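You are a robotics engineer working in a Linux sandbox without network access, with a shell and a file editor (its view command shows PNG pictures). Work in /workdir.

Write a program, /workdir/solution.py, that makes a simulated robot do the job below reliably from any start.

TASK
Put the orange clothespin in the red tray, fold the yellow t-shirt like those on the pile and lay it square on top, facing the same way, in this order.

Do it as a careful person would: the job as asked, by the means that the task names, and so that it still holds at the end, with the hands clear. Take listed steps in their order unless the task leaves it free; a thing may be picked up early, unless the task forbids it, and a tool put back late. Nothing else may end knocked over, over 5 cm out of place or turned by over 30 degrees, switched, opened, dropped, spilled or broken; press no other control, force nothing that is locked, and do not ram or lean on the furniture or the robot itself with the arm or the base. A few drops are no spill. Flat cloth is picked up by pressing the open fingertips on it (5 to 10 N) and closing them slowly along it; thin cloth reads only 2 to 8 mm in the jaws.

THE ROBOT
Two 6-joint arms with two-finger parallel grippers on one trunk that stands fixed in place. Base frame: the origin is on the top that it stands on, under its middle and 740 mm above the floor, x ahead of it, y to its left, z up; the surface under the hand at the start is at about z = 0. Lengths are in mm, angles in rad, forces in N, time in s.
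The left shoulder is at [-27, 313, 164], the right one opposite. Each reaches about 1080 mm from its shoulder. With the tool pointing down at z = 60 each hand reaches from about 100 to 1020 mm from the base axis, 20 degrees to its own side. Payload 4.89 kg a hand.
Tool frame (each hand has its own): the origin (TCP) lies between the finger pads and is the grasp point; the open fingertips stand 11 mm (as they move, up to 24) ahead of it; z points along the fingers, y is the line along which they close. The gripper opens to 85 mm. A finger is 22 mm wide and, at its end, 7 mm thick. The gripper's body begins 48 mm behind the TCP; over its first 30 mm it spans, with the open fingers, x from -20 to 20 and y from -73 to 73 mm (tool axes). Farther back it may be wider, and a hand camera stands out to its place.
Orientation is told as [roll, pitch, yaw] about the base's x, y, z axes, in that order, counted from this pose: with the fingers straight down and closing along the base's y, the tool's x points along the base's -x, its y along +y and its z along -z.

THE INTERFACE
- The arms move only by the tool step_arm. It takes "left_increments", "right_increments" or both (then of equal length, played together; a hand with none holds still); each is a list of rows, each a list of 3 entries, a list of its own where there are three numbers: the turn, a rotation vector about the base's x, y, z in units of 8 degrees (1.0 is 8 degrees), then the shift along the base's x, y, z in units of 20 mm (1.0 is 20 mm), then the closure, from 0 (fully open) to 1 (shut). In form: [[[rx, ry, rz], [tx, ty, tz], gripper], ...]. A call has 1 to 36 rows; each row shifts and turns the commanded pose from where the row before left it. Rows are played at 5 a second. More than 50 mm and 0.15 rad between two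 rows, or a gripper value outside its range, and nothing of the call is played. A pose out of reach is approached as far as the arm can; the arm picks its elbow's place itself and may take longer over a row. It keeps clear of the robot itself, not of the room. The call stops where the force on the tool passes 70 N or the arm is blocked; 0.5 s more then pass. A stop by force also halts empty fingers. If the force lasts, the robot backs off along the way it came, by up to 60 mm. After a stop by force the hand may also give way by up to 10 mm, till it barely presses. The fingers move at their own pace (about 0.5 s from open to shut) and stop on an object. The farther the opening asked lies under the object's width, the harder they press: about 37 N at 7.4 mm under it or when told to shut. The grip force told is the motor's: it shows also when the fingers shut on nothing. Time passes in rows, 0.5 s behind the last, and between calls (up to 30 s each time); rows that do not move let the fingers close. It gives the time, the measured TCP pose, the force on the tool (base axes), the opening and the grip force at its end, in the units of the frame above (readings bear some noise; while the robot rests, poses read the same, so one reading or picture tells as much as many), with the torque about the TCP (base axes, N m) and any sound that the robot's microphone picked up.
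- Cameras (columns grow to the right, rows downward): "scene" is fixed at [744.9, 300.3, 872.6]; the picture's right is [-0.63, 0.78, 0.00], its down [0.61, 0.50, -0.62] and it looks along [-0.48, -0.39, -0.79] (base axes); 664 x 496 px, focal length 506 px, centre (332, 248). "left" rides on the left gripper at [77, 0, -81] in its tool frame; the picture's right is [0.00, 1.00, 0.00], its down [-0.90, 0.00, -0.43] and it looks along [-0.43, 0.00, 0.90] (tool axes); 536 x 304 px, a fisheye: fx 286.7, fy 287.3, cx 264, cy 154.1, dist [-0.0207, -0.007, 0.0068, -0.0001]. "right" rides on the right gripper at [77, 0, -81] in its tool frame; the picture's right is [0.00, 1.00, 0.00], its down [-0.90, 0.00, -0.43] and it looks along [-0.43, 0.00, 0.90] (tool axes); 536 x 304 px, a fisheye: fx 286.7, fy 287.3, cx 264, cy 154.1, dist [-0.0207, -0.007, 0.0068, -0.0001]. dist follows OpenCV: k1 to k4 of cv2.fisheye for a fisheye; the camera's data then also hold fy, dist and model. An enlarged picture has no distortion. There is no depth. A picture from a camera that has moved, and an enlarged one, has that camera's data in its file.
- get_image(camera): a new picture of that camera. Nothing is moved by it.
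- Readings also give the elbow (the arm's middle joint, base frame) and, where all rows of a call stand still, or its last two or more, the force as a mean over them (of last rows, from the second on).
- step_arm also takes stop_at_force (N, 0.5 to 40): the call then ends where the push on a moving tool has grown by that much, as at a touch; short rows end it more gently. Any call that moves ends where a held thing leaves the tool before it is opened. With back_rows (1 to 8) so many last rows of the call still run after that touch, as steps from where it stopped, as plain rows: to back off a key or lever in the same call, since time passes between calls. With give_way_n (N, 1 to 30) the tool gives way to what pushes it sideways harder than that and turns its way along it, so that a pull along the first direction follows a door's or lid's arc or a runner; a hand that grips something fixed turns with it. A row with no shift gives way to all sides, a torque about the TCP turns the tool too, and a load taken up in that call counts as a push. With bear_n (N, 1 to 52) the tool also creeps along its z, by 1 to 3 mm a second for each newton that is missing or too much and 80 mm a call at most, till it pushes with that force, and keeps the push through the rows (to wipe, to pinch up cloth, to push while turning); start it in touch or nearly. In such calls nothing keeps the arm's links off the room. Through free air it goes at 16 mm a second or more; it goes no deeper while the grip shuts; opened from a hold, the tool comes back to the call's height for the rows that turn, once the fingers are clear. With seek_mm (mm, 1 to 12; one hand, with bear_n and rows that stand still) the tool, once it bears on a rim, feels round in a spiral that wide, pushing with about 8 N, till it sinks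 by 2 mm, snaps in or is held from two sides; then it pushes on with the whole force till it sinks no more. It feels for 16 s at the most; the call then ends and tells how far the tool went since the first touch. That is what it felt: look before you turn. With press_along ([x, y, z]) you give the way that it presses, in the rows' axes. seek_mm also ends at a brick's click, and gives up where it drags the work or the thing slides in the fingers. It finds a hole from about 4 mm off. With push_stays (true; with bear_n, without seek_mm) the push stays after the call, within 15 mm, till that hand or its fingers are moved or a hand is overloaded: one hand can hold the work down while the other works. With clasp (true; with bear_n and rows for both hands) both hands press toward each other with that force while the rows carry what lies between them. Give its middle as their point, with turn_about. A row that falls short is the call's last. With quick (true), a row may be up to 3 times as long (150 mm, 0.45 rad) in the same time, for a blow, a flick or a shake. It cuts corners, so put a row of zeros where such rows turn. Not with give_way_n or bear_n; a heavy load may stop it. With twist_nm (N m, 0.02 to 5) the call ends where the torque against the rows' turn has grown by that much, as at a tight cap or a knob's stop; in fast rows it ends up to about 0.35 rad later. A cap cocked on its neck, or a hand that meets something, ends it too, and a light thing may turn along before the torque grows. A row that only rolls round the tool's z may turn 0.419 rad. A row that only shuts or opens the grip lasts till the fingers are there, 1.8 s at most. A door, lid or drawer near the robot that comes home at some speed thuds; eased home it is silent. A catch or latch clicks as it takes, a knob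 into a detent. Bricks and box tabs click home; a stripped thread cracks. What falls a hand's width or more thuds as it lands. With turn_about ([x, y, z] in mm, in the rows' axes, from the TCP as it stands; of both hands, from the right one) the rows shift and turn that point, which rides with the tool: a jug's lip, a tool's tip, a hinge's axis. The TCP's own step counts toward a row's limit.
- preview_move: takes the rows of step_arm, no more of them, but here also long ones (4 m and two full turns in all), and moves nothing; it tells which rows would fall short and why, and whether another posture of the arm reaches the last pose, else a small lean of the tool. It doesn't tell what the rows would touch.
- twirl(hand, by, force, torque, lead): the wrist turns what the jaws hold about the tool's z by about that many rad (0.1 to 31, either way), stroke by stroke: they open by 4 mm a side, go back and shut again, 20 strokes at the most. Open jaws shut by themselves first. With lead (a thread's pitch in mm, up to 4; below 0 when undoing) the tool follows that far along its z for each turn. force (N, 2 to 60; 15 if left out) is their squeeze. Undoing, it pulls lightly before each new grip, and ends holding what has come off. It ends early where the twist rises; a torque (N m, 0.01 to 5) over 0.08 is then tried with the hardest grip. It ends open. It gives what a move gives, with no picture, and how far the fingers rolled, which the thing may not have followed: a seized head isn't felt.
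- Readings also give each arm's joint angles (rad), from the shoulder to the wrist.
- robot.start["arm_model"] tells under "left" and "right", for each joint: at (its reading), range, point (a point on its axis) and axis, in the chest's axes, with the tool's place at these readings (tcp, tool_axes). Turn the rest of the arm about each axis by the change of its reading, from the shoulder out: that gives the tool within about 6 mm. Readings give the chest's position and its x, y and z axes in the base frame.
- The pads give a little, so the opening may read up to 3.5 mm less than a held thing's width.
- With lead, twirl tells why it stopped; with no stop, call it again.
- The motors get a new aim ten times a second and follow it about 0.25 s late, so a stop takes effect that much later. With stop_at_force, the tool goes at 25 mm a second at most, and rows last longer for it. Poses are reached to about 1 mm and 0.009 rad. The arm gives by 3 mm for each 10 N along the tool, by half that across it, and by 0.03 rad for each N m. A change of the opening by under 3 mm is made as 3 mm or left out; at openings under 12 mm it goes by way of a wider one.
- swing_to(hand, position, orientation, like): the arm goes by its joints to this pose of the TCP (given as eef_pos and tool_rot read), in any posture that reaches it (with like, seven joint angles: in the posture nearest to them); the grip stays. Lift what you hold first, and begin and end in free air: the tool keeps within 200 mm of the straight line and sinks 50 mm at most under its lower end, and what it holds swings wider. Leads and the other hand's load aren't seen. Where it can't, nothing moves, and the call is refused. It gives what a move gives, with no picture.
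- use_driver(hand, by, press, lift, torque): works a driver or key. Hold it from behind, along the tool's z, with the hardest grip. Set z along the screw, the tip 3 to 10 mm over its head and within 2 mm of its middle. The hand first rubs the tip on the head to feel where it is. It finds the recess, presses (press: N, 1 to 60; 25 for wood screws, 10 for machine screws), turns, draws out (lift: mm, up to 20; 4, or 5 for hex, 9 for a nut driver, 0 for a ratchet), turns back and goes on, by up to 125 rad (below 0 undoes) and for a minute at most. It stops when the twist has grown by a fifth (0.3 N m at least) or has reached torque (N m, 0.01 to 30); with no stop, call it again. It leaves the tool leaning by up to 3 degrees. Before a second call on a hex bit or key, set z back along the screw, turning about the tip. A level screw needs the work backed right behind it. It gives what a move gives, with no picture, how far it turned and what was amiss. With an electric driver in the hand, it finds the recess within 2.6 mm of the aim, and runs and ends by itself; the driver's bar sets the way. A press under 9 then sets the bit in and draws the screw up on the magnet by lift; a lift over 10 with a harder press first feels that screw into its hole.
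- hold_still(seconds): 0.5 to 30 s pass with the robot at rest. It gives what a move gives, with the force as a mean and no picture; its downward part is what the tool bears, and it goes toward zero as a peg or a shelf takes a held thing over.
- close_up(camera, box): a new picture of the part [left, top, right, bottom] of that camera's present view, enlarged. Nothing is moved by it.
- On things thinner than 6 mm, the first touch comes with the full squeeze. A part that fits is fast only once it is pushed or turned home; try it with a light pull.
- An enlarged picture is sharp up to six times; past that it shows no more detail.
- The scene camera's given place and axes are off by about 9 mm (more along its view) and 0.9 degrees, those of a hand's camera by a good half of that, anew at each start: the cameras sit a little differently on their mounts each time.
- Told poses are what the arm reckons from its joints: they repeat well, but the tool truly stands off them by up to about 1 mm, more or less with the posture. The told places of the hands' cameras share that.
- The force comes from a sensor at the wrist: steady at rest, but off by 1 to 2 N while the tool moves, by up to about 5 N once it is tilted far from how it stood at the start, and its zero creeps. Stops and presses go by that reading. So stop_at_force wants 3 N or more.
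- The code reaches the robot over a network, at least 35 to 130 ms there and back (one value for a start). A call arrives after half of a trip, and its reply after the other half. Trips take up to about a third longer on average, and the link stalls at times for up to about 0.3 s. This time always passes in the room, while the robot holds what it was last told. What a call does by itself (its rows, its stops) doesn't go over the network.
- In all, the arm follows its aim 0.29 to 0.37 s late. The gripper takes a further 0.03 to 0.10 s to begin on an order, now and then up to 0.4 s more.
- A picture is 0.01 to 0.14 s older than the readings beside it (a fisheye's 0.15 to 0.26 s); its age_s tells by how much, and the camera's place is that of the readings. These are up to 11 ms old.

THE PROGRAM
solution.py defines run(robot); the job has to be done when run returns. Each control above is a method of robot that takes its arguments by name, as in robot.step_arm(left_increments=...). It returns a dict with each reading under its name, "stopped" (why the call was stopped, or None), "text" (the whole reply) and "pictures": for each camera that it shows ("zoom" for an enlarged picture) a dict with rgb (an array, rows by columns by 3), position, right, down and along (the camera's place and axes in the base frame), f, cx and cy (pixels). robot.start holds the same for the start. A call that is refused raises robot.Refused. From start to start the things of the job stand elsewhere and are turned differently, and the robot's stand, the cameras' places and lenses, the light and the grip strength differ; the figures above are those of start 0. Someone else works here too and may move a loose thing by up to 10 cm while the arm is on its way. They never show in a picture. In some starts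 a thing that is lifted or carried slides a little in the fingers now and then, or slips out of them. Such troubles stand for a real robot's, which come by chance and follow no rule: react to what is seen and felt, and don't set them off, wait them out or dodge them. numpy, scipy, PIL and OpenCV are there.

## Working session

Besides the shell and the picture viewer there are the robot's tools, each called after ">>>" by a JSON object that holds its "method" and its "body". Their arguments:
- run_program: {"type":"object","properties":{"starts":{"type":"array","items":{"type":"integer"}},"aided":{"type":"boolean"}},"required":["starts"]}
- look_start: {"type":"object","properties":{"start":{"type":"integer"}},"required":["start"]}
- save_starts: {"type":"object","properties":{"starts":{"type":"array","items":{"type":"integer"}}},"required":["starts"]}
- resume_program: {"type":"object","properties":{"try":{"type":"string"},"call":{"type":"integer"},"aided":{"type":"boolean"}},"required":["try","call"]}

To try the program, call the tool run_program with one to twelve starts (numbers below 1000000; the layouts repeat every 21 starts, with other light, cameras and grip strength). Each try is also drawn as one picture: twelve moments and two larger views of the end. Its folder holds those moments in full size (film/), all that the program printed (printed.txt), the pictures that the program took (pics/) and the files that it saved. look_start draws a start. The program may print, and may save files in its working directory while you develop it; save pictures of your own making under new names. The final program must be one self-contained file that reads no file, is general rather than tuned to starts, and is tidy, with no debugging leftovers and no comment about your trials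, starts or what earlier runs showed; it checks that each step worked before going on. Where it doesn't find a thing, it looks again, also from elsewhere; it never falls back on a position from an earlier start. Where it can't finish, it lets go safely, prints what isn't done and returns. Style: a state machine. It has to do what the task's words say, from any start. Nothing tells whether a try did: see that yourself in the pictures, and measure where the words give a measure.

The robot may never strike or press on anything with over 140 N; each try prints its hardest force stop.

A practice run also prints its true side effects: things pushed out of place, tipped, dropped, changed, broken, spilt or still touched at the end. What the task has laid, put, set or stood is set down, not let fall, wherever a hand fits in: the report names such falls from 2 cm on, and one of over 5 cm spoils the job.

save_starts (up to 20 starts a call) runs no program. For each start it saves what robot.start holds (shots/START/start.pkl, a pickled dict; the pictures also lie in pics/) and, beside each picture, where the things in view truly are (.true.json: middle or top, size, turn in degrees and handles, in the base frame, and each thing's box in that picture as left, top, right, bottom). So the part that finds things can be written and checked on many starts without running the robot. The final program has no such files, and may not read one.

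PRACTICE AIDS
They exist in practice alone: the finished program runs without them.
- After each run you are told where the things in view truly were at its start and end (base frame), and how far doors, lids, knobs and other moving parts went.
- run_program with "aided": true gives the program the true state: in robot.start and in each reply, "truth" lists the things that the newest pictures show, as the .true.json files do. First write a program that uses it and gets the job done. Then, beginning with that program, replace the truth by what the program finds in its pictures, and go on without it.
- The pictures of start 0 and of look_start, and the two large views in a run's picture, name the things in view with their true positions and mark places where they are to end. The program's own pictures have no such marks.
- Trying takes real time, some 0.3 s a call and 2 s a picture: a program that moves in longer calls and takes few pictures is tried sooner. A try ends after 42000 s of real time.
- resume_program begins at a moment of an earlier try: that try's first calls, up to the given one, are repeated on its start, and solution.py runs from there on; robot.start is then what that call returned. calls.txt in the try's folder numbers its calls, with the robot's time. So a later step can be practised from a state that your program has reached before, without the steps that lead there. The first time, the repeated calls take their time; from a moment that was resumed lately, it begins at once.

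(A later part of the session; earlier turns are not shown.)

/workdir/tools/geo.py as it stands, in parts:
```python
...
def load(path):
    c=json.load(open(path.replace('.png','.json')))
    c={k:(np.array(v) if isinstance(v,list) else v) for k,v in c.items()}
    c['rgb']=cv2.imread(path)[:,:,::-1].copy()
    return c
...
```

```bash
cd /workdir && cat src/p2_eye.py src/p3_find.py dev/dbg.py tools/lib.py
```

```text
# ---------------------------------------------------------------- cameras

class View:
    """An undistorted picture from a hand's camera, with the error of its mount taken out."""

    def __init__(self, picture, mount=(0.0,) * 6, grey=(0.0, 0.0)):
        self.picture, self.grey = picture, grey
        self.position, self.axes = self.placed(mount)
        self.centre, self.focal = np.array([picture["cx"], picture["cy"]]), picture["f"]

    def placed(self, mount):
        axes = np.array([self.picture[k] for k in ("right", "down", "along")], float).T
        return self.picture["position"] + axes @ mount[:3], axes @ Rotation.from_rotvec(mount[3:]).as_matrix()

    def sight(self, points):
        """Unit rays to these points, in the camera's axes."""
        rays = (points - self.position) @ self.axes
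        return rays / np.linalg.norm(rays, axis=-1, keepdims=True)

    def plan(self, z, around=None, half=None, step=1.0):
        """The picture as seen straight down on the level z: all of it, or `half` mm round a spot."""
        if around is None:
            way = (z - self.position[2]) / self.axes[2, 2]
            around, half = self.position[:2] + way * self.axes[:2, 2], round(0.9 * way)
        ticks = np.arange(-half, half, step)
        grid = around + ticks[:, None, None] * AHEAD + ticks[None, :, None] * LEFTWARD
        rays = self.sight(np.dstack([grid, np.full(grid.shape[:2], z)]))
        pixel = (self.centre + self.focal * rays[..., :2] / np.maximum(rays[..., 2:], 1e-3)).astype(np.float32)
        rgb = np.ascontiguousarray(self.picture["rgb"])
        seen = cv2.remap(np.ones(rgb.shape[:2], np.uint8), pixel, None, cv2.INTER_NEAREST) > 0
        return Plan(cv2.remap(rgb, pixel, None, cv2.INTER_LINEAR), seen, grid, step, self.grey)


def tint(rgb):
    """ln(red / green) and ln(green / blue), which shade and brightness leave alone."""
    light = np.log(cv2.GaussianBlur(rgb.astype(np.float32), (0, 0), 1.0) + 4)
    return light[..., :2] - light[..., 1:]


def table_tint(pictures):
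    """The camera's colour cast, from the grey that fills most of these pictures."""
    tints = np.vstack([tint(p["rgb"])[::4, ::4].reshape(-1, 2) for p in pictures])
    grey = np.zeros(2)
    for width in (0.3, 0.15, 0.08):
        grey = np.median(tints[np.abs(tints - grey).max(axis=1) < width], axis=0)
    return grey


COLOURS = {  # least and most of each of the two tints
    "yellow": ((0.03, 0.42), (0.42, 2.5)),
    "orange": ((0.42, 0.36), (1.3, 2.5)),
    "pale orange": ((0.36, 0.27), (1.3, 2.5)),
    "red": ((0.60, -0.3), (2.5, 0.30)),
    "blue": ((-1.5, -1.0), (-0.17, -0.10)),
    "wood": ((0.10, 0.20), (0.35, 0.42)),
}


class Plan:
    """A top view: `grid` holds each pixel's place on the table."""

    def __init__(self, rgb, seen, grid, step, grey):
        self.rgb, self.seen, self.grid, self.step = rgb, seen, grid, step
        self.tint = tint(rgb) - grey

    def places(self, columns_rows):
        return self.grid[0, 0] + self.step * np.asarray(columns_rows, float)[..., ::-1]

    def mask(self, colour):
        least, most = COLOURS[colour]
        hits = ((self.tint > least) & (self.tint < most)).all(axis=2) & self.seen & (self.rgb.max(axis=2) > 22)
        return cv2.morphologyEx(hits.astype(np.uint8), cv2.MORPH_OPEN, np.ones((3, 3)))

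    def patches(self, colour, least_area):
        """The outlines of the patches of this colour, as places on the table, the largest first."""
        mask = cv2.morphologyEx(self.mask(colour), cv2.MORPH_CLOSE, np.ones((5, 5)))
        outlines = cv2.findContours(mask, cv2.RETR_EXTERNAL, cv2.CHAIN_APPROX_NONE)[0]
        outlines = sorted(outlines, key=cv2.contourArea, reverse=True)
        return [self.places(o[:, 0]) for o in outlines if cv2.contourArea(o) * self.step ** 2 > least_area]


def landmarks(view, around):
    """Features near the table top: their places, rays and descriptors."""
    level = 15.0
    plan = view.plan(level, around, 260, 0.8)
    grey = cv2.cvtColor(plan.rgb, cv2.COLOR_RGB2GRAY)
    grey[~plan.seen] = np.median(grey[plan.seen])
    grey = cv2.createCLAHE(3, (4, 4)).apply(cv2.GaussianBlur(grey, (0, 0), 0.9))
    inside = cv2.erode(plan.seen.astype(np.uint8), np.ones((15, 15)))
    sift = cv2.SIFT_create(2500, contrastThreshold=0.01)
    spots = {(round(k.pt[0]), round(k.pt[1])): k for k in sift.detect(grey, inside)}
    upright = [cv2.KeyPoint(*k.pt, k.size, 0, k.response, k.octave) for k in spots.values()]
    upright, descriptors = sift.compute(grey, upright)
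    places = plan.places(np.reshape([k.pt for k in upright], (-1, 2)))
    return places, view.sight(np.column_stack([places, np.full(len(places), level)])), descriptors


def ray_gaps(first, second, rays_first, rays_second, mount):
    """By how much the rays of two views miss each other, and the heights where they meet."""
    (p, axes_p), (q, axes_q) = first.placed(mount), second.placed(mount)
    a, b = rays_first @ axes_p.T, rays_second @ axes_q.T
    normal = np.cross(a, b)
    size = np.linalg.norm(normal, axis=1) + 1e-9
    reach = np.einsum("ij,ij->i", np.cross(q - p, b), normal) / size ** 2
    return normal @ (q - p) / size, p[2] + a[:, 2] * reach


def calibrate(pictures, around):
    """The mount error (shift, turn) that makes several views of one spot agree, and how many
    features support it."""
    views = [View(p) for p in pictures]
    marks = [landmarks(v, around) for v in views]
    pairs = []
    for i, (places, rays, descriptors) in enumerate(marks):
        for j, (other_places, other_rays, other_descriptors) in enumerate(marks[:i]):
            if min(len(places), len(other_places)) < 3:
                continue
            near = (np.linalg.norm(places[:, None] - other_places[None], axis=2) < 60).astype(np.uint8)
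            found = cv2.BFMatcher().knnMatch(descriptors, other_descriptors, k=2, mask=near)
            found = [m[0] for m in found if len(m) == 2 and m[0].distance < 0.75 * m[1].distance]
            a, b = rays[[m.queryIdx for m in found]], other_rays[[m.trainIdx for m in found]]
            gap, z = ray_gaps(views[i], views[j], a, b, np.zeros(6))
            likely = (np.abs(gap) < 30) & (z > -100) & (z < 160)
            pairs.append((views[i], views[j], a[likely], b[likely]))
    spread = np.array([4, 4, 4, 0.01, 0.01, 0.015])

    def misfit(x):
        return np.concatenate([ray_gaps(*pair, x * spread)[0] / 0.7 for pair in pairs] + [x])

    x = np.zeros(6)
    for scale in (10, 3, 1):
        x = least_squares(misfit, x, loss="cauchy", f_scale=scale).x
    return x * spread, int((np.abs(misfit(x)[:-6]) < 1.5).sum())


# ---------------------------------------------------------------- finding things

def find_table_edge(view):
    """The x of the table's far edge, or of the end of the view if the table fills it."""
    plan = view.plan(0, step=2.0)
    middle = plan.grid.shape[1] // 2
    band = slice(middle - 55, middle + 55)
    light = np.log(cv2.GaussianBlur(plan.rgb.astype(np.float32), (0, 0), 1.0) + 4)[:, band]
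    change = np.percentile(np.abs(light[4:] - light[:-4]).max(axis=2), 20, axis=1)
    xs = plan.grid[2:-2, 0, 0]
    return xs[(change > 0.06) & (xs > 560)].min(initial=xs[-1]) + 4


def find_tray(view):
    for outline in view.plan(TRAY_RIM).patches("red", 3000):
        tray = box_around(outline)
        if 70 < tray.width <= tray.length < 135:
            return tray
    return None


def find_pin(view, level=20.0):
    """The clothespin: a clearly orange part, with the glossy or half hidden parts in line with it."""
    plan = view.plan(level, step=0.6)
    pieces = plan.patches("pale orange", 25)
    for core in plan.patches("orange", 120):
        line = box_around(core)
        outline = np.vstack([core] + [piece for piece in pieces if (np.abs(line.local(piece)) < (75, 18)).all()])
        pin = box_around(outline)
        if 55 < pin.length < 95 and pin.width < 32:
            shape = cv2.moments(hull(outline))
            pin.u = direction(math.atan2(2 * shape["mu11"], shape["mu20"] - shape["mu02"]) / 2)
            return pin
    return None


def find_board(view):
    """The outline of as much of the board as is in view."""
    patches = view.plan(BOARD_TOP).patches("wood", 600)
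    return hull(np.vstack(patches)) if patches else None


def find_pile(view, level):
    """The top shirt of the pile, with u towards its collar: the end that is cut back at the shoulders."""
    for outline in view.plan(level).patches("blue", 25000):
        pile = box_around(outline)
        if area(outline) > 0.88 * pile.length * pile.width and pile.length < 1.4 * pile.width:
            cut = [-depth_in(outline, corner) for corner in pile.corners()]
            pile.u = pile.u * np.sign(sum(cut[:2]) - sum(cut[2:]))
            return pile
    return None


def level_of(views, colour, around):
    """The height at which the grain of a surface of this colour agrees between the views."""
    def grain(view, z):
        plan = view.plan(z, around, 130, 1.3)
        light = np.log(plan.rgb.sum(axis=2, dtype=np.float32) + 10)
        fine = cv2.GaussianBlur(light, (0, 0), 1.0) - cv2.GaussianBlur(light, (0, 0), 2.5)
        fine *= cv2.erode(plan.mask(colour), np.ones((7, 7)))
        return fine / (np.linalg.norm(fine) + 1e-9)

    return max(np.arange(15.0, 110.0, 2.0), key=lambda z: np.linalg.norm(sum(grain(view, z) for view in views)))


def find_shirt(view, table_edge, level=4.0):
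    """The outline of the yellow shirt, if all of it is in view."""
    plan = view.plan(level)
    in_view = hull(plan.grid[::4, ::4][plan.seen[::4, ::4]])
    for outline in plan.patches("yellow", 12000):
        if outline[:, 0].mean() < table_edge and all(depth_in(in_view, p) > 3 for p in hull(outline)):
            return outline
    return None


def drift(view, outline, spot, level):
    """By how much the cloth's edge near the spot lies off the outline, and how well it then fits."""
    reach, search = 45, 20
    seen = np.where(view.plan(level, spot, reach + search).mask("yellow"), 1, -1).astype(np.float32)
    expected = np.full((2 * reach, 2 * reach), -1, np.float32)
    cv2.fillPoly(expected, [np.int32(np.round(outline - spot + reach)[:, ::-1])], 1)
    fit = cv2.matchTemplate(seen, expected, cv2.TM_CCORR) / expected.size
    shifts = np.moveaxis(np.indices(fit.shape), 0, 2) - search
    best = np.unravel_index(np.argmax(fit - 0.002 * np.linalg.norm(shifts, axis=2)), fit.shape)
    return shifts[best].astype(float), float(fit[best])


# ---------------------------------------------------------------- reading the shirt's outline

def tab_towards(outline, way):
    """The end of the outline in this direction: how square it is (0 to 1), its width and its middle."""
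    local = Frame(np.zeros(2), way).local(outline)
    depth = local[:, 0].max() - local[:, 0]
    end, neck = local[depth < 3.5, 1], local[depth < 12, 1]
    unbroken = min(1.0, 3 * len(np.unique(np.round(end / 3))) / (np.ptp(end) + 3))
    return unbroken * np.ptp(end) / np.ptp(neck), np.ptp(end), outline[depth < 3.5].mean(axis=0)


def find_cuffs(outline):
    """Where to take the heap, left and right. One cuff shows as the widest square tab, the other
    as the squarest end opposite it; with no such tab, the outermost ends have to do."""
    tabs = [(way, *tab_towards(outline, way)) for way in map(direction, np.radians(np.arange(0, 360, 2)))]
    cuffs = [tab for tab in tabs if tab[1] > 0.85 and 35 < tab[2] < 70]
    across, depths = LEFTWARD, (14, 14)
    if cuffs:
        way, _, _, middle = max(cuffs, key=lambda tab: tab[2])
        opposite = max((tab for tab in tabs if tab[0] @ way < -0.7), key=lambda tab: tab[1])
        across, depths = unit(middle - opposite[3]), (18, 8)
    spots = []
    for way, depth in zip((across, -across), depths):
        reach = outline @ way
        tip = outline[reach > reach.max() - 12].mean(axis=0)
        spots.append(tip + (reach.max() - depth - tip @ way) * way)
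    return dict(zip(HANDS, sorted(spots, key=lambda spot: -spot[1])))


def find_hem(outline, way):
    """The left and right corners of the hem, if it lies straight and open at this end of the shirt."""
    corners = sorted((farthest(outline, way + side * perp(way)) for side in (1, -1)), key=lambda p: -p[1])
    outward = perp(unit(corners[0] - corners[1]))
    hem = Frame(np.mean(corners, axis=0), outward * np.sign(outward @ way))
    half = distance(*corners) / 2
    local = hem.local(outline)
    edge = local[(np.abs(local[:, 1]) < half - 15) & (local[:, 0] > -60), 0]
    if not 135 < half < 180 or len(edge) == 0 or np.abs(edge).max() > 30:
        return None
    return dict(zip(HANDS, corners))


def edges_at(local, u):
    """The outline's least and greatest v at this u."""
    v = local[np.abs(local[:, 0] - u) < 11, 1]
    return v.min(), v.max()


def flat_axes(outline, way):
    """Axes from the collar's end to the hem and the length between them, if the body lies flat."""
    hem = find_hem(outline, way)
    if hem is None:
        return None
    middle = (hem["left"] + hem["right"]) / 2
    frame = Frame(middle, way)
    for _ in range(3):
        local = frame.local(outline)
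        top = local[:, 0].min()
        origin = frame.at(top, np.mean(edges_at(local, top)))
        frame = Frame(origin, unit(middle - origin))
    length, local = distance(frame.origin, middle), frame.local(outline)
    edges = np.array([edges_at(local, u) for u in np.linspace(0.5, 0.9, 6) * length])
    collar = np.ptp(edges_at(local, 0))
    return (frame, length) if 400 < length < 470 and np.abs(np.abs(edges) - 160).max() < 32 and collar < 170 else None


def lies_face_up(view, frame):
    """Whether the deep neckline of the shirt's front shows."""
    plan = view.plan(4, frame.at(45), 80, 0.5)
    local = frame.local(plan.grid)
    light = np.log(plan.rgb.sum(axis=2, dtype=np.float32) + 10)
    seams = cv2.GaussianBlur(light, (0, 0), 7) - cv2.GaussianBlur(light, (0, 0), 1.5)
    middle = np.abs(local[..., 1]) < 16
    return max(seams[middle & (np.abs(local[..., 0] - u) < 1)].mean() for u in range(42, 76)) > 0.028


def folded_box(outline, way):
    """The rectangle of a folded shirt, set by the middle of its sides and ends rather than by bulges."""
    frame = box_around(outline, way)
    stations = np.linspace(-0.3, 0.3, 7) * frame.length
    local = frame.local(outline)
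    edges = np.array([edges_at(local, u) for u in stations])
    slope, offset = np.polyfit(stations, edges.mean(axis=1), 1)
    frame = Frame(frame.at(0, offset), unit(frame.u + slope * frame.v))
    ends = frame.local(outline)[:, 0]
    return Box(frame.at((ends.min() + ends.max()) / 2), frame.u, np.ptp(ends), float(np.mean(edges[:, 1] - edges[:, 0])))


def place_to_fold(table_edge, clutter):
    """Axes for the flat shirt where it has the most room and both hands reach all of it."""
    def room(frame):
        shirt = hull([frame.at(u, side * v) for u, v in ((-30, 235), (170, 235), (445, 165)) for side in (1, -1)])
        return min(table_edge - 20 - shirt[:, 0].max(),
                   min(-depth_in(shirt, p) for p in clutter) - 25,
                   (frame.origin - SHOULDER["right"]) @ frame.u - 280,
                   770 - distance(frame.at(430, -150), SHOULDER["right"]),
                   790 - distance(frame.at(415, -150), SHOULDER["left"]),
                   690 - distance(frame.at(-105, 150), SHOULDER["left"]))

    return max((Frame(np.array([x, y], float), direction(math.radians(degrees)))
                for x in range(240, 440, 10) for y in range(-320, -100, 10) for degrees in range(40, 72, 4)), key=room)


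import time
T0 = time.time()
def log(*a):
    with open("log.txt", "a") as f: print(f"[{time.time()-T0:.0f}]", *a, file=f)
def I(a): return np.round(np.array(a, float)).astype(int).tolist()
import sys,glob,re,json,time,pickle;sys.path.insert(0,'/workdir/tools')
from geo import load;from mont import mont
for f in sorted(glob.glob('/workdir/src/p[0-3]*.py')): exec(compile(open(f).read(),f,'exec'))
def zooms(run,s): return [load(f) for f in sorted(glob.glob(f'/workdir/runs/{run}_start{s}/pics/*zoom.png'))]
def truth(s):
    T={}
    for f in glob.glob(f'/workdir/shots/{s%21}/pics/*.true.json'):
        d=json.load(open(f))
        for t in (d if isinstance(d,list) else d.get('things',d.get('truth',[]))): T[t['name']]=t
    return T
def told(run,s,tag):
    l=[l for l in open(f'/workdir/runs/{run}_start{s}/log.txt') if f'] {tag} own' in l]
    return [(np.array(eval(re.search(r'own (\[\[.*?\]\])',k).group(1)),float),np.array(eval(re.search(r'neck (\[.*?\])',k).group(1)),float)) for k in l]
def show(ims,cols,sc,lb=None,name='a'): cv2.imwrite(f'/workdir/view/{name}.png',mont([np.ascontiguousarray(i[:,:,::-1]) if i.ndim==3 else i for i in ims],cols,sc,lb))
def axis_hit(p): return p['position'][:2]-p['along'][:2]*p['position'][2]/p['along'][2]
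```

```bash
cd /workdir && cat tools/kin.py tools/dry.py tools/kstudy.py; ls runs | tail -30; ls runs/016_start4 runs/016_start4/film; cat runs/016_start6/printed.txt; cat runs/016_start6/log.txt
```

```text
import math,numpy as np,sys
sys.path.insert(0,'/workdir/dev')
from base2 import *
def ik(h,p):
    A=axes_of(p); tcp=tcp_of(p); z=A[:,2]; W=tcp-242*z
    d=W[:2]-BASE[h]; r=np.linalg.norm(d)
    if r<134.5: return None
    s=1 if h=='left' else -1
    hd=angle(d)+s*math.asin(134/r); f=np.array([*direction(hd),0]); lat=np.array([*(-s*perp(f)),0]); up=np.array([0,0,1.])
    a5=np.cross(lat,z); 
    if np.linalg.norm(a5)<0.15: return None
    a5=unit(a5)*np.sign(np.cross(lat,-up)@f)
    S=np.array([*BASE[h],164.]); W2=W-100*a5
    a,b=(W2-S)@f,(W2-S)@up; D=math.hypot(a,b)
    if D>816: return None
    el=math.acos(np.clip((D*D-425**2-392**2)/(2*425*392),-1,1))
    if el>2.86: return None
    q2=math.atan2(a,b)-math.atan2(392*math.sin(el),425+392*math.cos(el))
    if q2<-1.65: return None
    E=S+425*(math.sin(q2)*f+math.cos(q2)*up); W1=W2-127*lat
    cam=tcp+A@np.array([77,0,-81.])
    caps={'base':(S-164*up,S+10*up,62),'link':(S,S+145*lat,58),'upper':(S+138*lat,E+138*lat,50),'elbow':(E,E+145*lat,58),'fore':(E+7*lat,W1,42),
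     'w1':(W1-10*lat,W2,42),'w2':(W2-15*a5,W,42),'w3':(W-15*z,tcp-85*z,42),'fing':(tcp-60*z,tcp+10*z,22),'cam':(tcp-100*z,cam,24),
     'kn':(tcp-55*z-(20+p[6]*.4)*A[:,1],tcp-55*z+(20+p[6]*.4)*A[:,1],20)}
    return dict(hd=hd,q2=q2,el=el,caps=caps,D=D)
def segd(a,b):
    t=np.linspace(0,1,25)[:,None];P=a[0]+t*(a[1]-a[0]);d=b[1]-b[0]
    k=np.clip((P-b[0])@d/(d@d),0,1)[:,None]
    return np.linalg.norm(P-b[0]-k*d,axis=1).min()-a[2]-b[2]
POLE=(np.array([-25,0,0.]),np.array([-135,0,1000.]),24)
def clear(ps):
    K={h:ik(h,p) for h,p in ps.items()}
    if any(k is None for k in K.values()): return {'IK':[h for h,k in K.items() if k is None]},K
    o={}
    if len(K)==2: o['arms']=min((round(segd(a,b)),n,m) for n,a in K['left']['caps'].items() for m,b in K['right']['caps'].items())
    for h,k in K.items():
        c=k['caps']
        o[h[0]+'pole']=min((round(segd(a,POLE)) if False else round(segd(a,POLE)),n) for n,a in c.items())
        o[h[0]+'self']=min((round(segd(c[n],c[m])),n,m) for n in('w1','w2','w3','fing','cam','kn') for m in('base','link','upper')+(('fore',) if n in('cam','fing','kn') else ()))
        o[h[0]+'hd']=round(math.degrees(k['hd']));o[h[0]+'D']=round(k['D'])
    return o,K
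def cloth_clear(K,P):
    best=(999,'')
    for h,k in K.items():
        for n in('base','link','upper'):
            a,b,r=k['caps'][n];d=b-a;t=np.clip((P-a)@d/(d@d),0,1)[:,None]
            best=min(best,(round(np.linalg.norm(P-a-t*d,axis=1).min()-r),h[0]+n))
    return best
"""dry run of the cloth part with ideal outlines: prints the tightest clearances per move"""
import sys,os;sys.path.insert(0,'/workdir/tools')
import kin,numpy as np,math,pickle
src=open('/workdir/solution.py').read();G={};exec(compile(src,'sol','exec'),G);os.chdir('/tmp')
globals().update({k:G[k] for k in('Frame','Box','direction','perp','AHEAD','pose','Job','Arms','Setback')})
def dense(P):
    P=np.array(P,float);return np.vstack([np.linspace(a,b,int(np.linalg.norm(b-a))+2) for a,b in zip(P,np.roll(P,-1,0))])
def tight(s,paths):
    worst={};a=dict(s.at)
    for k in range(len(next(iter(paths.values())))):
        b={**a,**{h:v[k] for h,v in paths.items()}}
        for t in (.25,.5,.75,1):
            ps={h:a[h]+(b[h]-a[h])*t for h in a};o,K=kin.clear(ps)
            if 'IK' in o: worst['IK']=(-99,o['IK'],[kin.I(ps[h][:3]) for h in o['IK']]);continue
            for h in ps: o[h[0]+'j6']=(round(175-abs(math.degrees(ps[h][3]-K[h]['hd']))),);o[h[0]+'D']=(816-o[h[0]+'D'],)
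            for kk,vv in o.items():
                if 'hd' not in kk and vv[0]<12 and (kk not in worst or vv[0]<worst[kk][0]): worst[kk]=vv+(k,)
        a=b
    return worst
def dry(c,dl,T,pc,pf,tray):
    class R: start=pickle.load(open('/workdir/shots/0/start.pkl','rb')); Refused=KeyError
    j=Job(R);a=j.arms;a.at={'left':G['view_pose']((300,180),420),'right':G['REST']['right']}
    j.table_edge=T;j.pile=Box(np.array(pc,float),direction(pf),217,179);j.pile_level=42;j.tray=Box(np.array(tray,float),AHEAD,100,90)
    j.board=np.array([j.pile.at(u,v) for u,v in((-130,110),(243,110),(243,-110),(-130,-110))]);j.shirt_at=np.array(c,float)
    def where():
        fr=sys._getframe(2);o=[]
        while fr.f_code.co_name!='dry':
            if fr.f_code.co_name not in('move','travel','<genexpr>'): o.append(f'{fr.f_code.co_name}:{fr.f_lineno}')
            fr=fr.f_back
        return o
    def play(s,paths,step,turn,**kw):
        s.rows(paths,step,turn);w=tight(s,paths)
        if w: print('  ',where(),w)
        s.at={**s.at,**{h:v[-1] for h,v in paths.items()}}
    def first(s,choices):
        best=None
        for p in choices:
            m=min([v[0] for v in tight(s,p).values()]+[12])
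            if m>=0: return p
            if best is None or m>best[0]: best=(m,p)
        print('   NONE',where(),best[0]);return best[1]
    Arms.play=play;Arms.first_in_reach=first;Arms.measured0=getattr(Arms,'measured0',Arms.measured);Arms.measured=lambda s,h,w:s.at[h] if hasattr(s,'at') else Arms.measured0(s,h,w)
    Arms.opening=lambda s,h:4;Job.view=lambda s,h:None;G['drift']=lambda *a:(np.zeros(2),1);G['lies_face_up']=lambda *a:False
    G['log']=lambda *x: print('    ',*x) if x[0] in('place','leans','cuffs') else None
    H=Frame(np.array(c,float),direction(math.radians(dl)));G['find_cuffs']=lambda o:{'left':H.at(-22,100),'right':H.at(-33,-98)}
    half=[(0,50),(12,56),(55,200),(95,235),(165,195),(168,160),(437,160)];fold=[(0,50),(20,90),(437,90)]
    def shape(l,r,f): return dense([f.at(u,v) for u,v in l]+[f.at(u,-v) for u,v in r[::-1]])
    out={}
    G['find_shirt']=lambda *a:out['o']
    def step(name,o): out['o']=o;return getattr(j,name)()
    step('spread',dense([H.at(u,v) for u,v in((100,100),(100,-100),(-100,-100),(-100,100))]))
    f=Frame(j.shirt_at+(140,0),-AHEAD);step('lay_flat',shape([(0,230),(60,160),(275,160)],[(0,230),(60,160),(275,160)],f))
    f=Frame(j.shirt_at-215*j.hem_way,j.hem_way)
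    assert step('check_flat',shape(half,half,f))=='fold_side'
    step('fold_side',shape(half,half,f));step('fold_side',shape(fold,half,f));assert step('fold_side',shape(fold,fold,f))=='fold_in_half'
    step('fold_in_half',shape(fold,fold,f));pk=[(0,50),(20,90),(225,90)];step('carry',shape(pk,pk,f));step('check_pile',shape(pk,pk,Frame(j.pile.at(112),-j.pile.u)));j.withdraw()
if __name__=='__main__':
    C={0:((425,-478),0,787,(103,203),.02,(288,155)),20:((448,-484),44,787,(100,224),-.02,(328,223)),19:((458,-550),12,787,(84,217),-.07,(263,141)),4:((334,-436),14,688,(3,205),.03,(218,191)),6:((284,-415),24,638,(-5,191),.175,(198,221))}
    for s in map(int,sys.argv[1:]): print(s);dry(*C[s])
import sys;sys.path.insert(0,'/workdir/tools')
from kin import *
import itertools,json,glob
def truth(s):
    T={}
    for f in glob.glob(f'/workdir/shots/{s%21}/pics/*.true.json'):
        for t in json.load(open(f))['things']: T[t['name']]=t
    return T
def worst(ps):
    o,K=clear(ps)
    if 'IK' in o: return (-99,'IK',o['IK'])
    return min([(v[0],k)+tuple(v[1:]) for k,v in o.items() if isinstance(v,tuple)]+[(816-o[h[0]+'D'],'D'+h) for h in ps])
G={}
for s in range(21):
    y=truth(s)['yellow t-shirt'];c=np.array(y['centre'])[:2];nk=np.array(y['neck'])[:2]-c
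    dl=angle(nk)-math.atan2(-58,83);ex=direction(dl);ey=perp(ex)
    G[s]=(c-33*ex-98*ey,c-28*ex+100*ey,dl)
012_start10
012_start11
012_start13
012_start16
012_start17
012_start2
012_start3
012_start4
012_start5
012_start9
013_start0
014_start4
015_start0
015_start13
015_start14
015_start4
015_start6
015_start9
016_start1
016_start10
016_start12
016_start15
016_start18
016_start19
016_start2
016_start20
016_start4
016_start6
016_start7
016_start8
runs/016_start4:
calls.txt
film
film.png
log.txt
pics
printed.txt
solution.py

runs/016_start4/film:
00_0s.png
01_16s.png
02_27s.png
03_45s.png
04_58s.png
05_77s.png
06_91s.png
07_110s.png
08_124s.png
09_147s.png
10_166s.png
11_196s.png
spread: no posture reaches there
spread: no posture reaches there
spread: no posture reaches there
spread: no posture reaches there
spread: no posture reaches there
spread: no posture reaches there
spread: no posture reaches there
Not done: fold the t-shirt, lay it square on the pile
[49] mount left [-4.6728, 0.4961, 1.085, -0.0039, -0.0012, -0.0065] 206 [-0.03  0.05]
[51] mount right [5.6708, -1.9564, 6.8642, -0.0134, -0.0032, 0.0195] 457 [-0.    0.05]
[63] edge 637.2748168262734 pile 39.0 [-5, 190] 11.3 [219, 180]
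[79] pin [182, 341] -36 [72, 20] lean [-0.62  0.33 -0.22] 19.666666666666668
[90] gripped 14.9 [182, 341, 17] [-1] [0, -1, 0]
[98] over tray [199, 222, 63] ([197, 224], [71, 16]) ([197, 223], [97, 88]) [199, 222] 14.9
[105] set down [199, 222, 26] [0, -1, 0]
```

View /workdir/runs/016_start1/film.png

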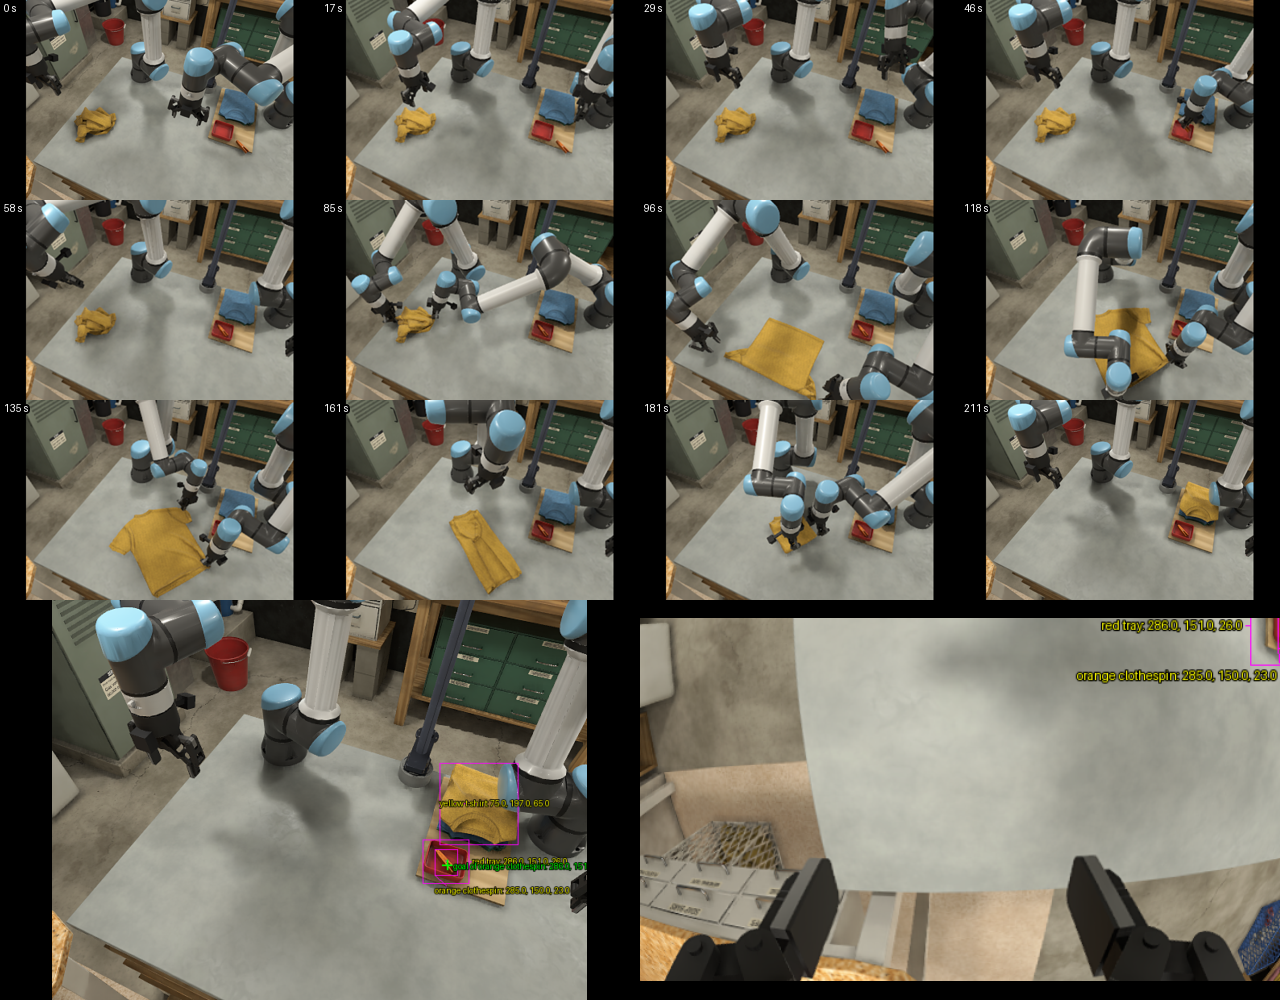

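View /workdir/runs/016_start4/film.png

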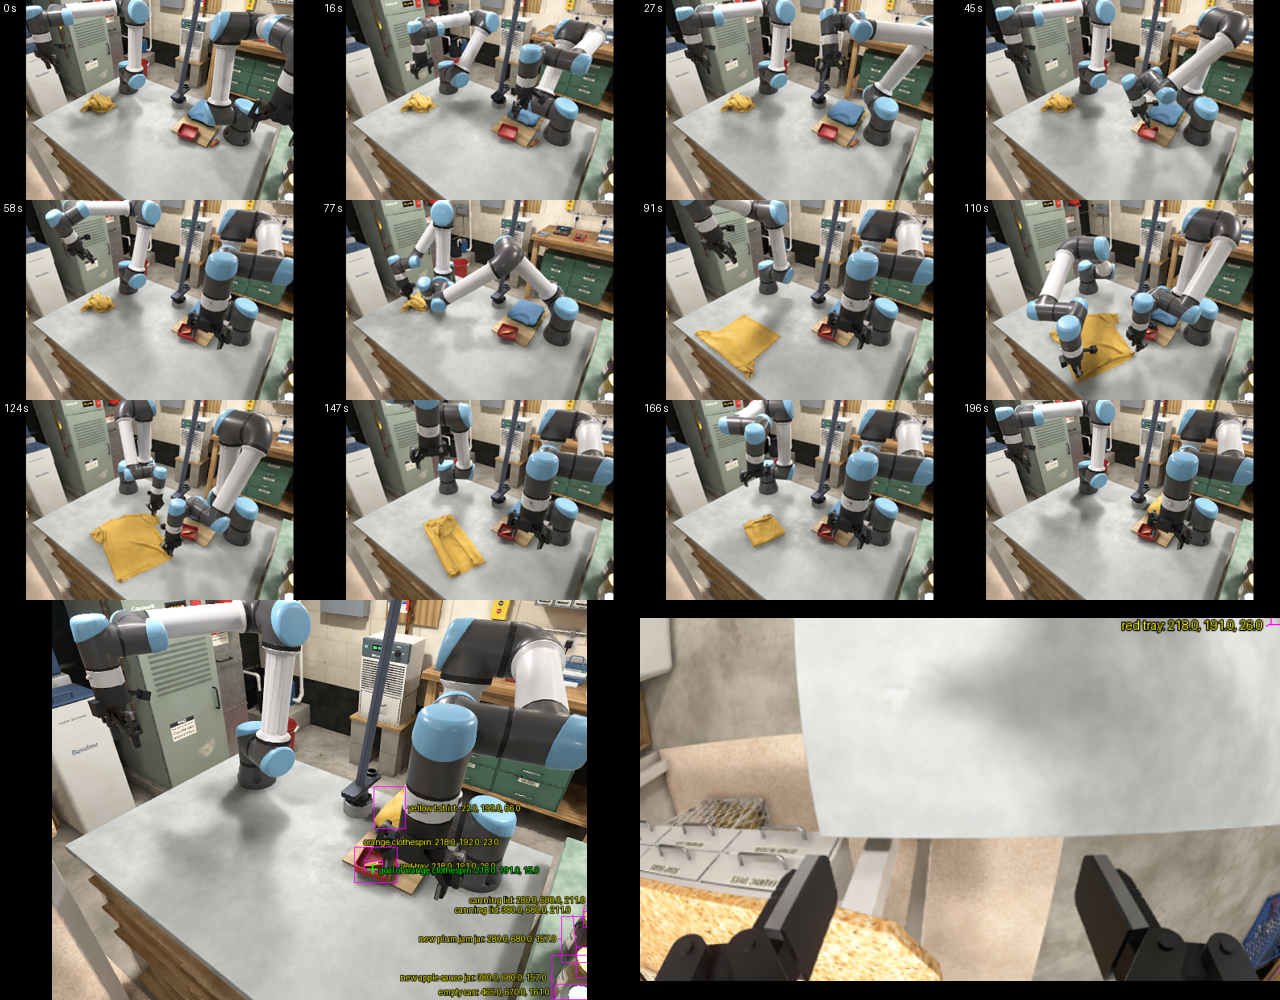

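```bash
cd /workdir && tail -12 runs/016_start1/calls.txt | cut -c1-260; cat runs/016_start1/log.txt; cat runs/016_start1/printed.txt
```

```text
118 189.2 s preview_move
119 189.4 s preview_move
120 189.5 s preview_move
121 193.1 s step_arm
122 196.6 s step_arm
123 198.2 s step_arm
124 200.8 s step_arm
125 203.4 s step_arm
126 205.4 s step_arm
127 205.6 s close_up
128 207.7 s step_arm
129 210.7 s step_arm
[41] mount left [-4.1837, -1.7031, 7.0807, -0.0057, -0.0046, 0.0079] 406 [0.   0.08]
[43] mount right [1.8491, 2.334, 1.4216, -0.0029, -0.0012, 0.0053] 828 [-0.    0.08]
[54] edge 787.1169520813916 pile 45.0 [98, 197] 1.8 [216, 178]
[72] pin [330, 259] 55 [77, 16] lean [0.97 0.   0.  ] 23.333333333333332
[83] gripped 14.8 [330, 259, 12] [1, -1] [0, -1, 0]
[92] over tray [284, 151, 63] ([281, 151], [81, 17]) ([283, 151], [99, 88]) [284, 151] 14.8
[98] set down [284, 151, 19] [0, 0, 0]
[113] cuffs [[435, -410], [527, -585]] tilt -0.16 [538, -605, 108]
[122] drift left [435, -410] [-1.  6.] 0.94
[435] hold [('left', 5.6, [1, 0, 3])]
[569] drift right [527, -585] [4. 3.] 0.95
[915] hold [('right', 3.2, [0, -1, 6])]
[1084] hold [('left', 3.2, [1, -1, 0]), ('right', 3.2, [1, 1, 1])]
[1237] drift left [415, -28] [0. 4.] 0.99
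[1238] drift right [401, -321] [-1.  1.] 0.99
[1289] hold [('left', 3.2, [-2, 0, 8]), ('right', 2.9, [-8, 0, 32])]
[1289] place [330, -280] 52 hem [[411, -16], [396, -333]]
[1376] hold [('left', 2.9, [0, -1, 0]), ('right', 2.9, [-1, 0, 0])]
[1629] flat [336, -293] 54 434
[1635] side 1 [441, 152] [100, 245] ['left', 'right']
[1638] drift left [470, 131] [-2.  4.] 0.97
[1640] drift right [209, -74] [-2.  2.] 0.99
[1703] hold [('left', 2.3, [-2, 2, 9]), ('right', 2.3, [0, 1, 5])]
[1794] folded [2.3, 2.3]
[1839] side 1 [448, 89] [100, 92] []
[1839] side -1 [412, 155] [100, 234] ['left', 'right']
[1843] drift left [687, -64] [0. 1.] 0.98
[1844] drift right [574, -343] [0. 1.] 0.98
[1915] hold [('left', 2.3, [1, -3, 6]), ('right', 2.9, [2, 0, 7])]
[1997] folded [2.3, 2.9]
[2039] side 1 [451, 81] [100, 89] []
[2039] side -1 [442, 98] [100, 94] []
[2044] strip [230, -4] [447, 184]
[2048] drift left [551, 108] [ 0. -2.] 0.91
[2050] drift right [658, 13] [-2.  0.] 0.98
[2117] hold [('left', 2.0, [2, 2, 8]), ('right', 4.0, [1, 2, 8])]
[2209] halved [2.0, 3.6]
[2256] package [223, 184]
[2260] drift left [417, -74] [-2.  0.] 0.96
[2261] drift right [527, -158] [ 1. -1.] 0.98
[2377] hold [('left', 7.9, [3, 2, 11]), ('right', 7.6, [1, 3, 12])]
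[2490] hold [('left', 7.6, [0, -2, 0]), ('right', 7.2, [-1, 1, 0])]
[2551] leans [array([-0.45, -0.12]), array([ 0.25, -0.  ])]
[2689] hold [('left', 7.6, [0, 0, 0]), ('right', 6.8, [0, 1, 0])]
[2870] placed [7.6, 6.8]
[2951] on pile [-12, 2] -1.5 [225, 189] [-126, -97] [101, 98]
Done.
```

```bash
cd /workdir && grep -h "leans" runs/016_start*/log.txt; grep -h "edge" runs/016_start*/log.txt | cut -c1-90; ls runs | grep 016 | tr '\n' ' '; cat runs/016_start4/log.txt | tail -8; python3 - <<'E'
import json,glob
for s in range(21):
    T={}
    for f in glob.glob(f'/workdir/shots/{s}/pics/*.true.json')+glob.glob(f'/workdir/shots/{s+21}/pics/*.true.json'):
        for t in json.load(open(f))['things']: T[t['name']]=t
    print(s,[(n,t.get('centre',t.get('top')),t.get('size')) for n,t in T.items() if n not in('yellow t-shirt','red tray','orange clothespin')][:14] if s in (4,) else [(n,t.get('centre',t.get('top'))) for n,t in T.items() if n not in('yellow t-shirt','red tray','orange clothespin')][:5])
E
```

```text
[2551] leans [array([-0.45, -0.12]), array([ 0.25, -0.  ])]
[2483] leans [array([-0.45, -0.12]), array([ 0.25, -0.  ])]
[2482] leans [array([-0.45,  0.  ]), array([ 0.25, -0.  ])]
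[2483] leans [array([-0.45, -0.12]), array([ 0.25, -0.  ])]
[2380] leans [array([-0.45, -0.12]), array([ 0.25, -0.  ])]
[2604] leans [array([-0.55, -0.3 ]), array([ 0.25, -0.  ])]
[2548] leans [array([-0.55, -0.3 ]), array([0.25, 0.  ])]
[2825] leans [array([-0.45, -0.12]), array([ 0.25, -0.  ])]
[2516] leans [array([-0.3, -0. ]), array([ 0.62, -0.  ])]
[2413] leans [array([-0.3, -0. ]), array([0.45, 0.  ])]
[2421] leans [array([-0.45, -0.12]), array([ 0.25, -0.  ])]
[54] edge 787.1169520813916 pile 45.0 [98, 197] 1.8 [216, 178]
[51] edge 790.4284516010867 pile 43.0 [103, 202] 1.2 [217, 179]
[48] edge 785.6747906580307 pile 43.0 [93, 193] 1.8 [218, 179]
[59] edge 739.4118880062197 pile 43.0 [53, 228] 1.8 [217, 178]
[67] edge 787.8997733540173 pile 43.0 [103, 205] -1.0 [218, 178]
[54] edge 739.7184636012579 pile 43.0 [87, 212] -5.9 [217, 179]
[49] edge 736.4195766843833 pile 41.0 [84, 217] -4.4 [217, 178]
[54] edge 787.6887214388488 pile 43.0 [95, 212] 2.4 [216, 180]
[57] edge 685.8293823990563 pile 37.0 [2, 205] 0.6 [221, 182]
[63] edge 637.2748168262734 pile 39.0 [-5, 190] 11.3 [219, 180]
[57] edge 738.5651769647316 pile 39.0 [52, 197] 6.5 [216, 178]
[59] edge 787.2013111323573 pile 43.0 [103, 204] 1.2 [217, 178]
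016_start1 016_start10 016_start12 016_start15 016_start18 016_start19 016_start2 016_start20 016_start4 016_start6 016_start7 016_start8 [2262] drift left [370, -20] [ 0. -1.] 0.97
[2263] drift right [508, -74] [ 1. -2.] 0.99
[2385] hold [('left', 7.8, [2, 4, 12]), ('right', 7.8, [2, 2, 10])]
[2491] hold [('left', 6.7, [1, 0, -1]), ('right', 7.0, [0, 0, -1])]
[2516] leans [array([-0.3, -0. ]), array([ 0.62, -0.  ])]
[2652] hold [('left', 6.3, [1, -1, 0]), ('right', 6.7, [2, 1, -1])]
[2808] placed [6.7, 6.7]
[2905] on pile [-13, -1] -0.9 [239, 195] [-134, -103] [105, 97]
0 [('red tray inside', [288.0, 155.0, 15.0])]
1 [('red tray inside', [286.0, 151.0, 15.0])]
2 [('red tray inside', [263.0, 149.0, 15.0]), ('canning lid', [330.0, 630.0, 211.0]), ('empty can', [590.0, 705.0, 161.0]), ('new apple sauce jar', [430.0, 630.0, 157.0]), ('new plum jam jar', [330.0, 630.0, 157.0])]
3 [('red tray inside', [318.0, 188.0, 15.0]), ('canning lid', [380.0, 680.0, 211.0]), ('empty can', [640.0, 755.0, 161.0]), ('new apple sauce jar', [480.0, 680.0, 157.0]), ('new plum jam jar', [380.0, 680.0, 157.0])]
4 [('red tray inside', [218.0, 191.0, 15.0], [90.0, 80.0]), ('canning lid', [280.0, 680.0, 211.0], [66.0, 66.0, 8.0]), ('empty can', [540.0, 755.0, 161.0], [66.0, 66.0, 122.0]), ('new apple sauce jar', [380.0, 680.0, 157.0], [74.0, 74.0, 113.0]), ('new plum jam jar', [280.0, 680.0, 157.0], [74.0, 74.0, 113.0]), ('jar sealer pump', [135.0, 800.0, 256.0], None)]
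5 [('red tray inside', [288.0, 155.0, 15.0])]
6 [('red tray inside', [198.0, 221.0, 15.0])]
7 [('red tray inside', [241.0, 166.0, 15.0])]
8 [('red tray inside', [288.0, 155.0, 15.0]), ('canning lid', [380.0, 680.0, 211.0]), ('new apple sauce jar', [480.0, 680.0, 157.0]), ('new plum jam jar', [380.0, 680.0, 157.0]), ('empty can', [640.0, 755.0, 161.0])]
9 [('red tray inside', [282.0, 125.0, 15.0])]
10 [('red tray inside', [333.0, 203.0, 15.0]), ('canning lid', [380.0, 680.0, 211.0]), ('new apple sauce jar', [480.0, 680.0, 157.0]), ('new plum jam jar', [380.0, 680.0, 157.0]), ('empty can', [640.0, 755.0, 161.0])]
11 [('red tray inside', [309.0, 174.0, 15.0])]
12 [('red tray inside', [280.0, 145.0, 15.0])]
13 [('red tray inside', [368.0, 240.0, 11.0])]
14 [('red tray inside', [315.0, 192.0, 15.0]), ('canning lid', [380.0, 680.0, 211.0]), ('new apple sauce jar', [480.0, 680.0, 157.0]), ('new plum jam jar', [380.0, 680.0, 157.0]), ('empty can', [640.0, 755.0, 161.0])]
15 [('red tray inside', [238.0, 181.0, 15.0]), ('canning lid', [330.0, 730.0, 211.0]), ('empty can', [590.0, 805.0, 161.0]), ('new apple sauce jar', [430.0, 730.0, 157.0]), ('new plum jam jar', [330.0, 730.0, 157.0])]
16 [('red tray inside', [283.0, 139.0, 15.0])]
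17 [('red tray inside', [339.0, 190.0, 15.0]), ('empty can', [640.0, 755.0, 161.0]), ('canning lid', [380.0, 680.0, 211.0]), ('new apple sauce jar', [480.0, 680.0, 157.0]), ('new plum jam jar', [380.0, 680.0, 157.0])]
18 [('red tray inside', [359.0, 193.0, 13.0]), ('empty can', [640.0, 755.0, 161.0]), ('canning lid', [380.0, 680.0, 211.0]), ('new apple sauce jar', [480.0, 680.0, 157.0]), ('new plum jam jar', [380.0, 680.0, 157.0])]
19 [('red tray inside', [263.0, 141.0, 15.0])]
20 [('red tray inside', [328.0, 223.0, 15.0])]
```

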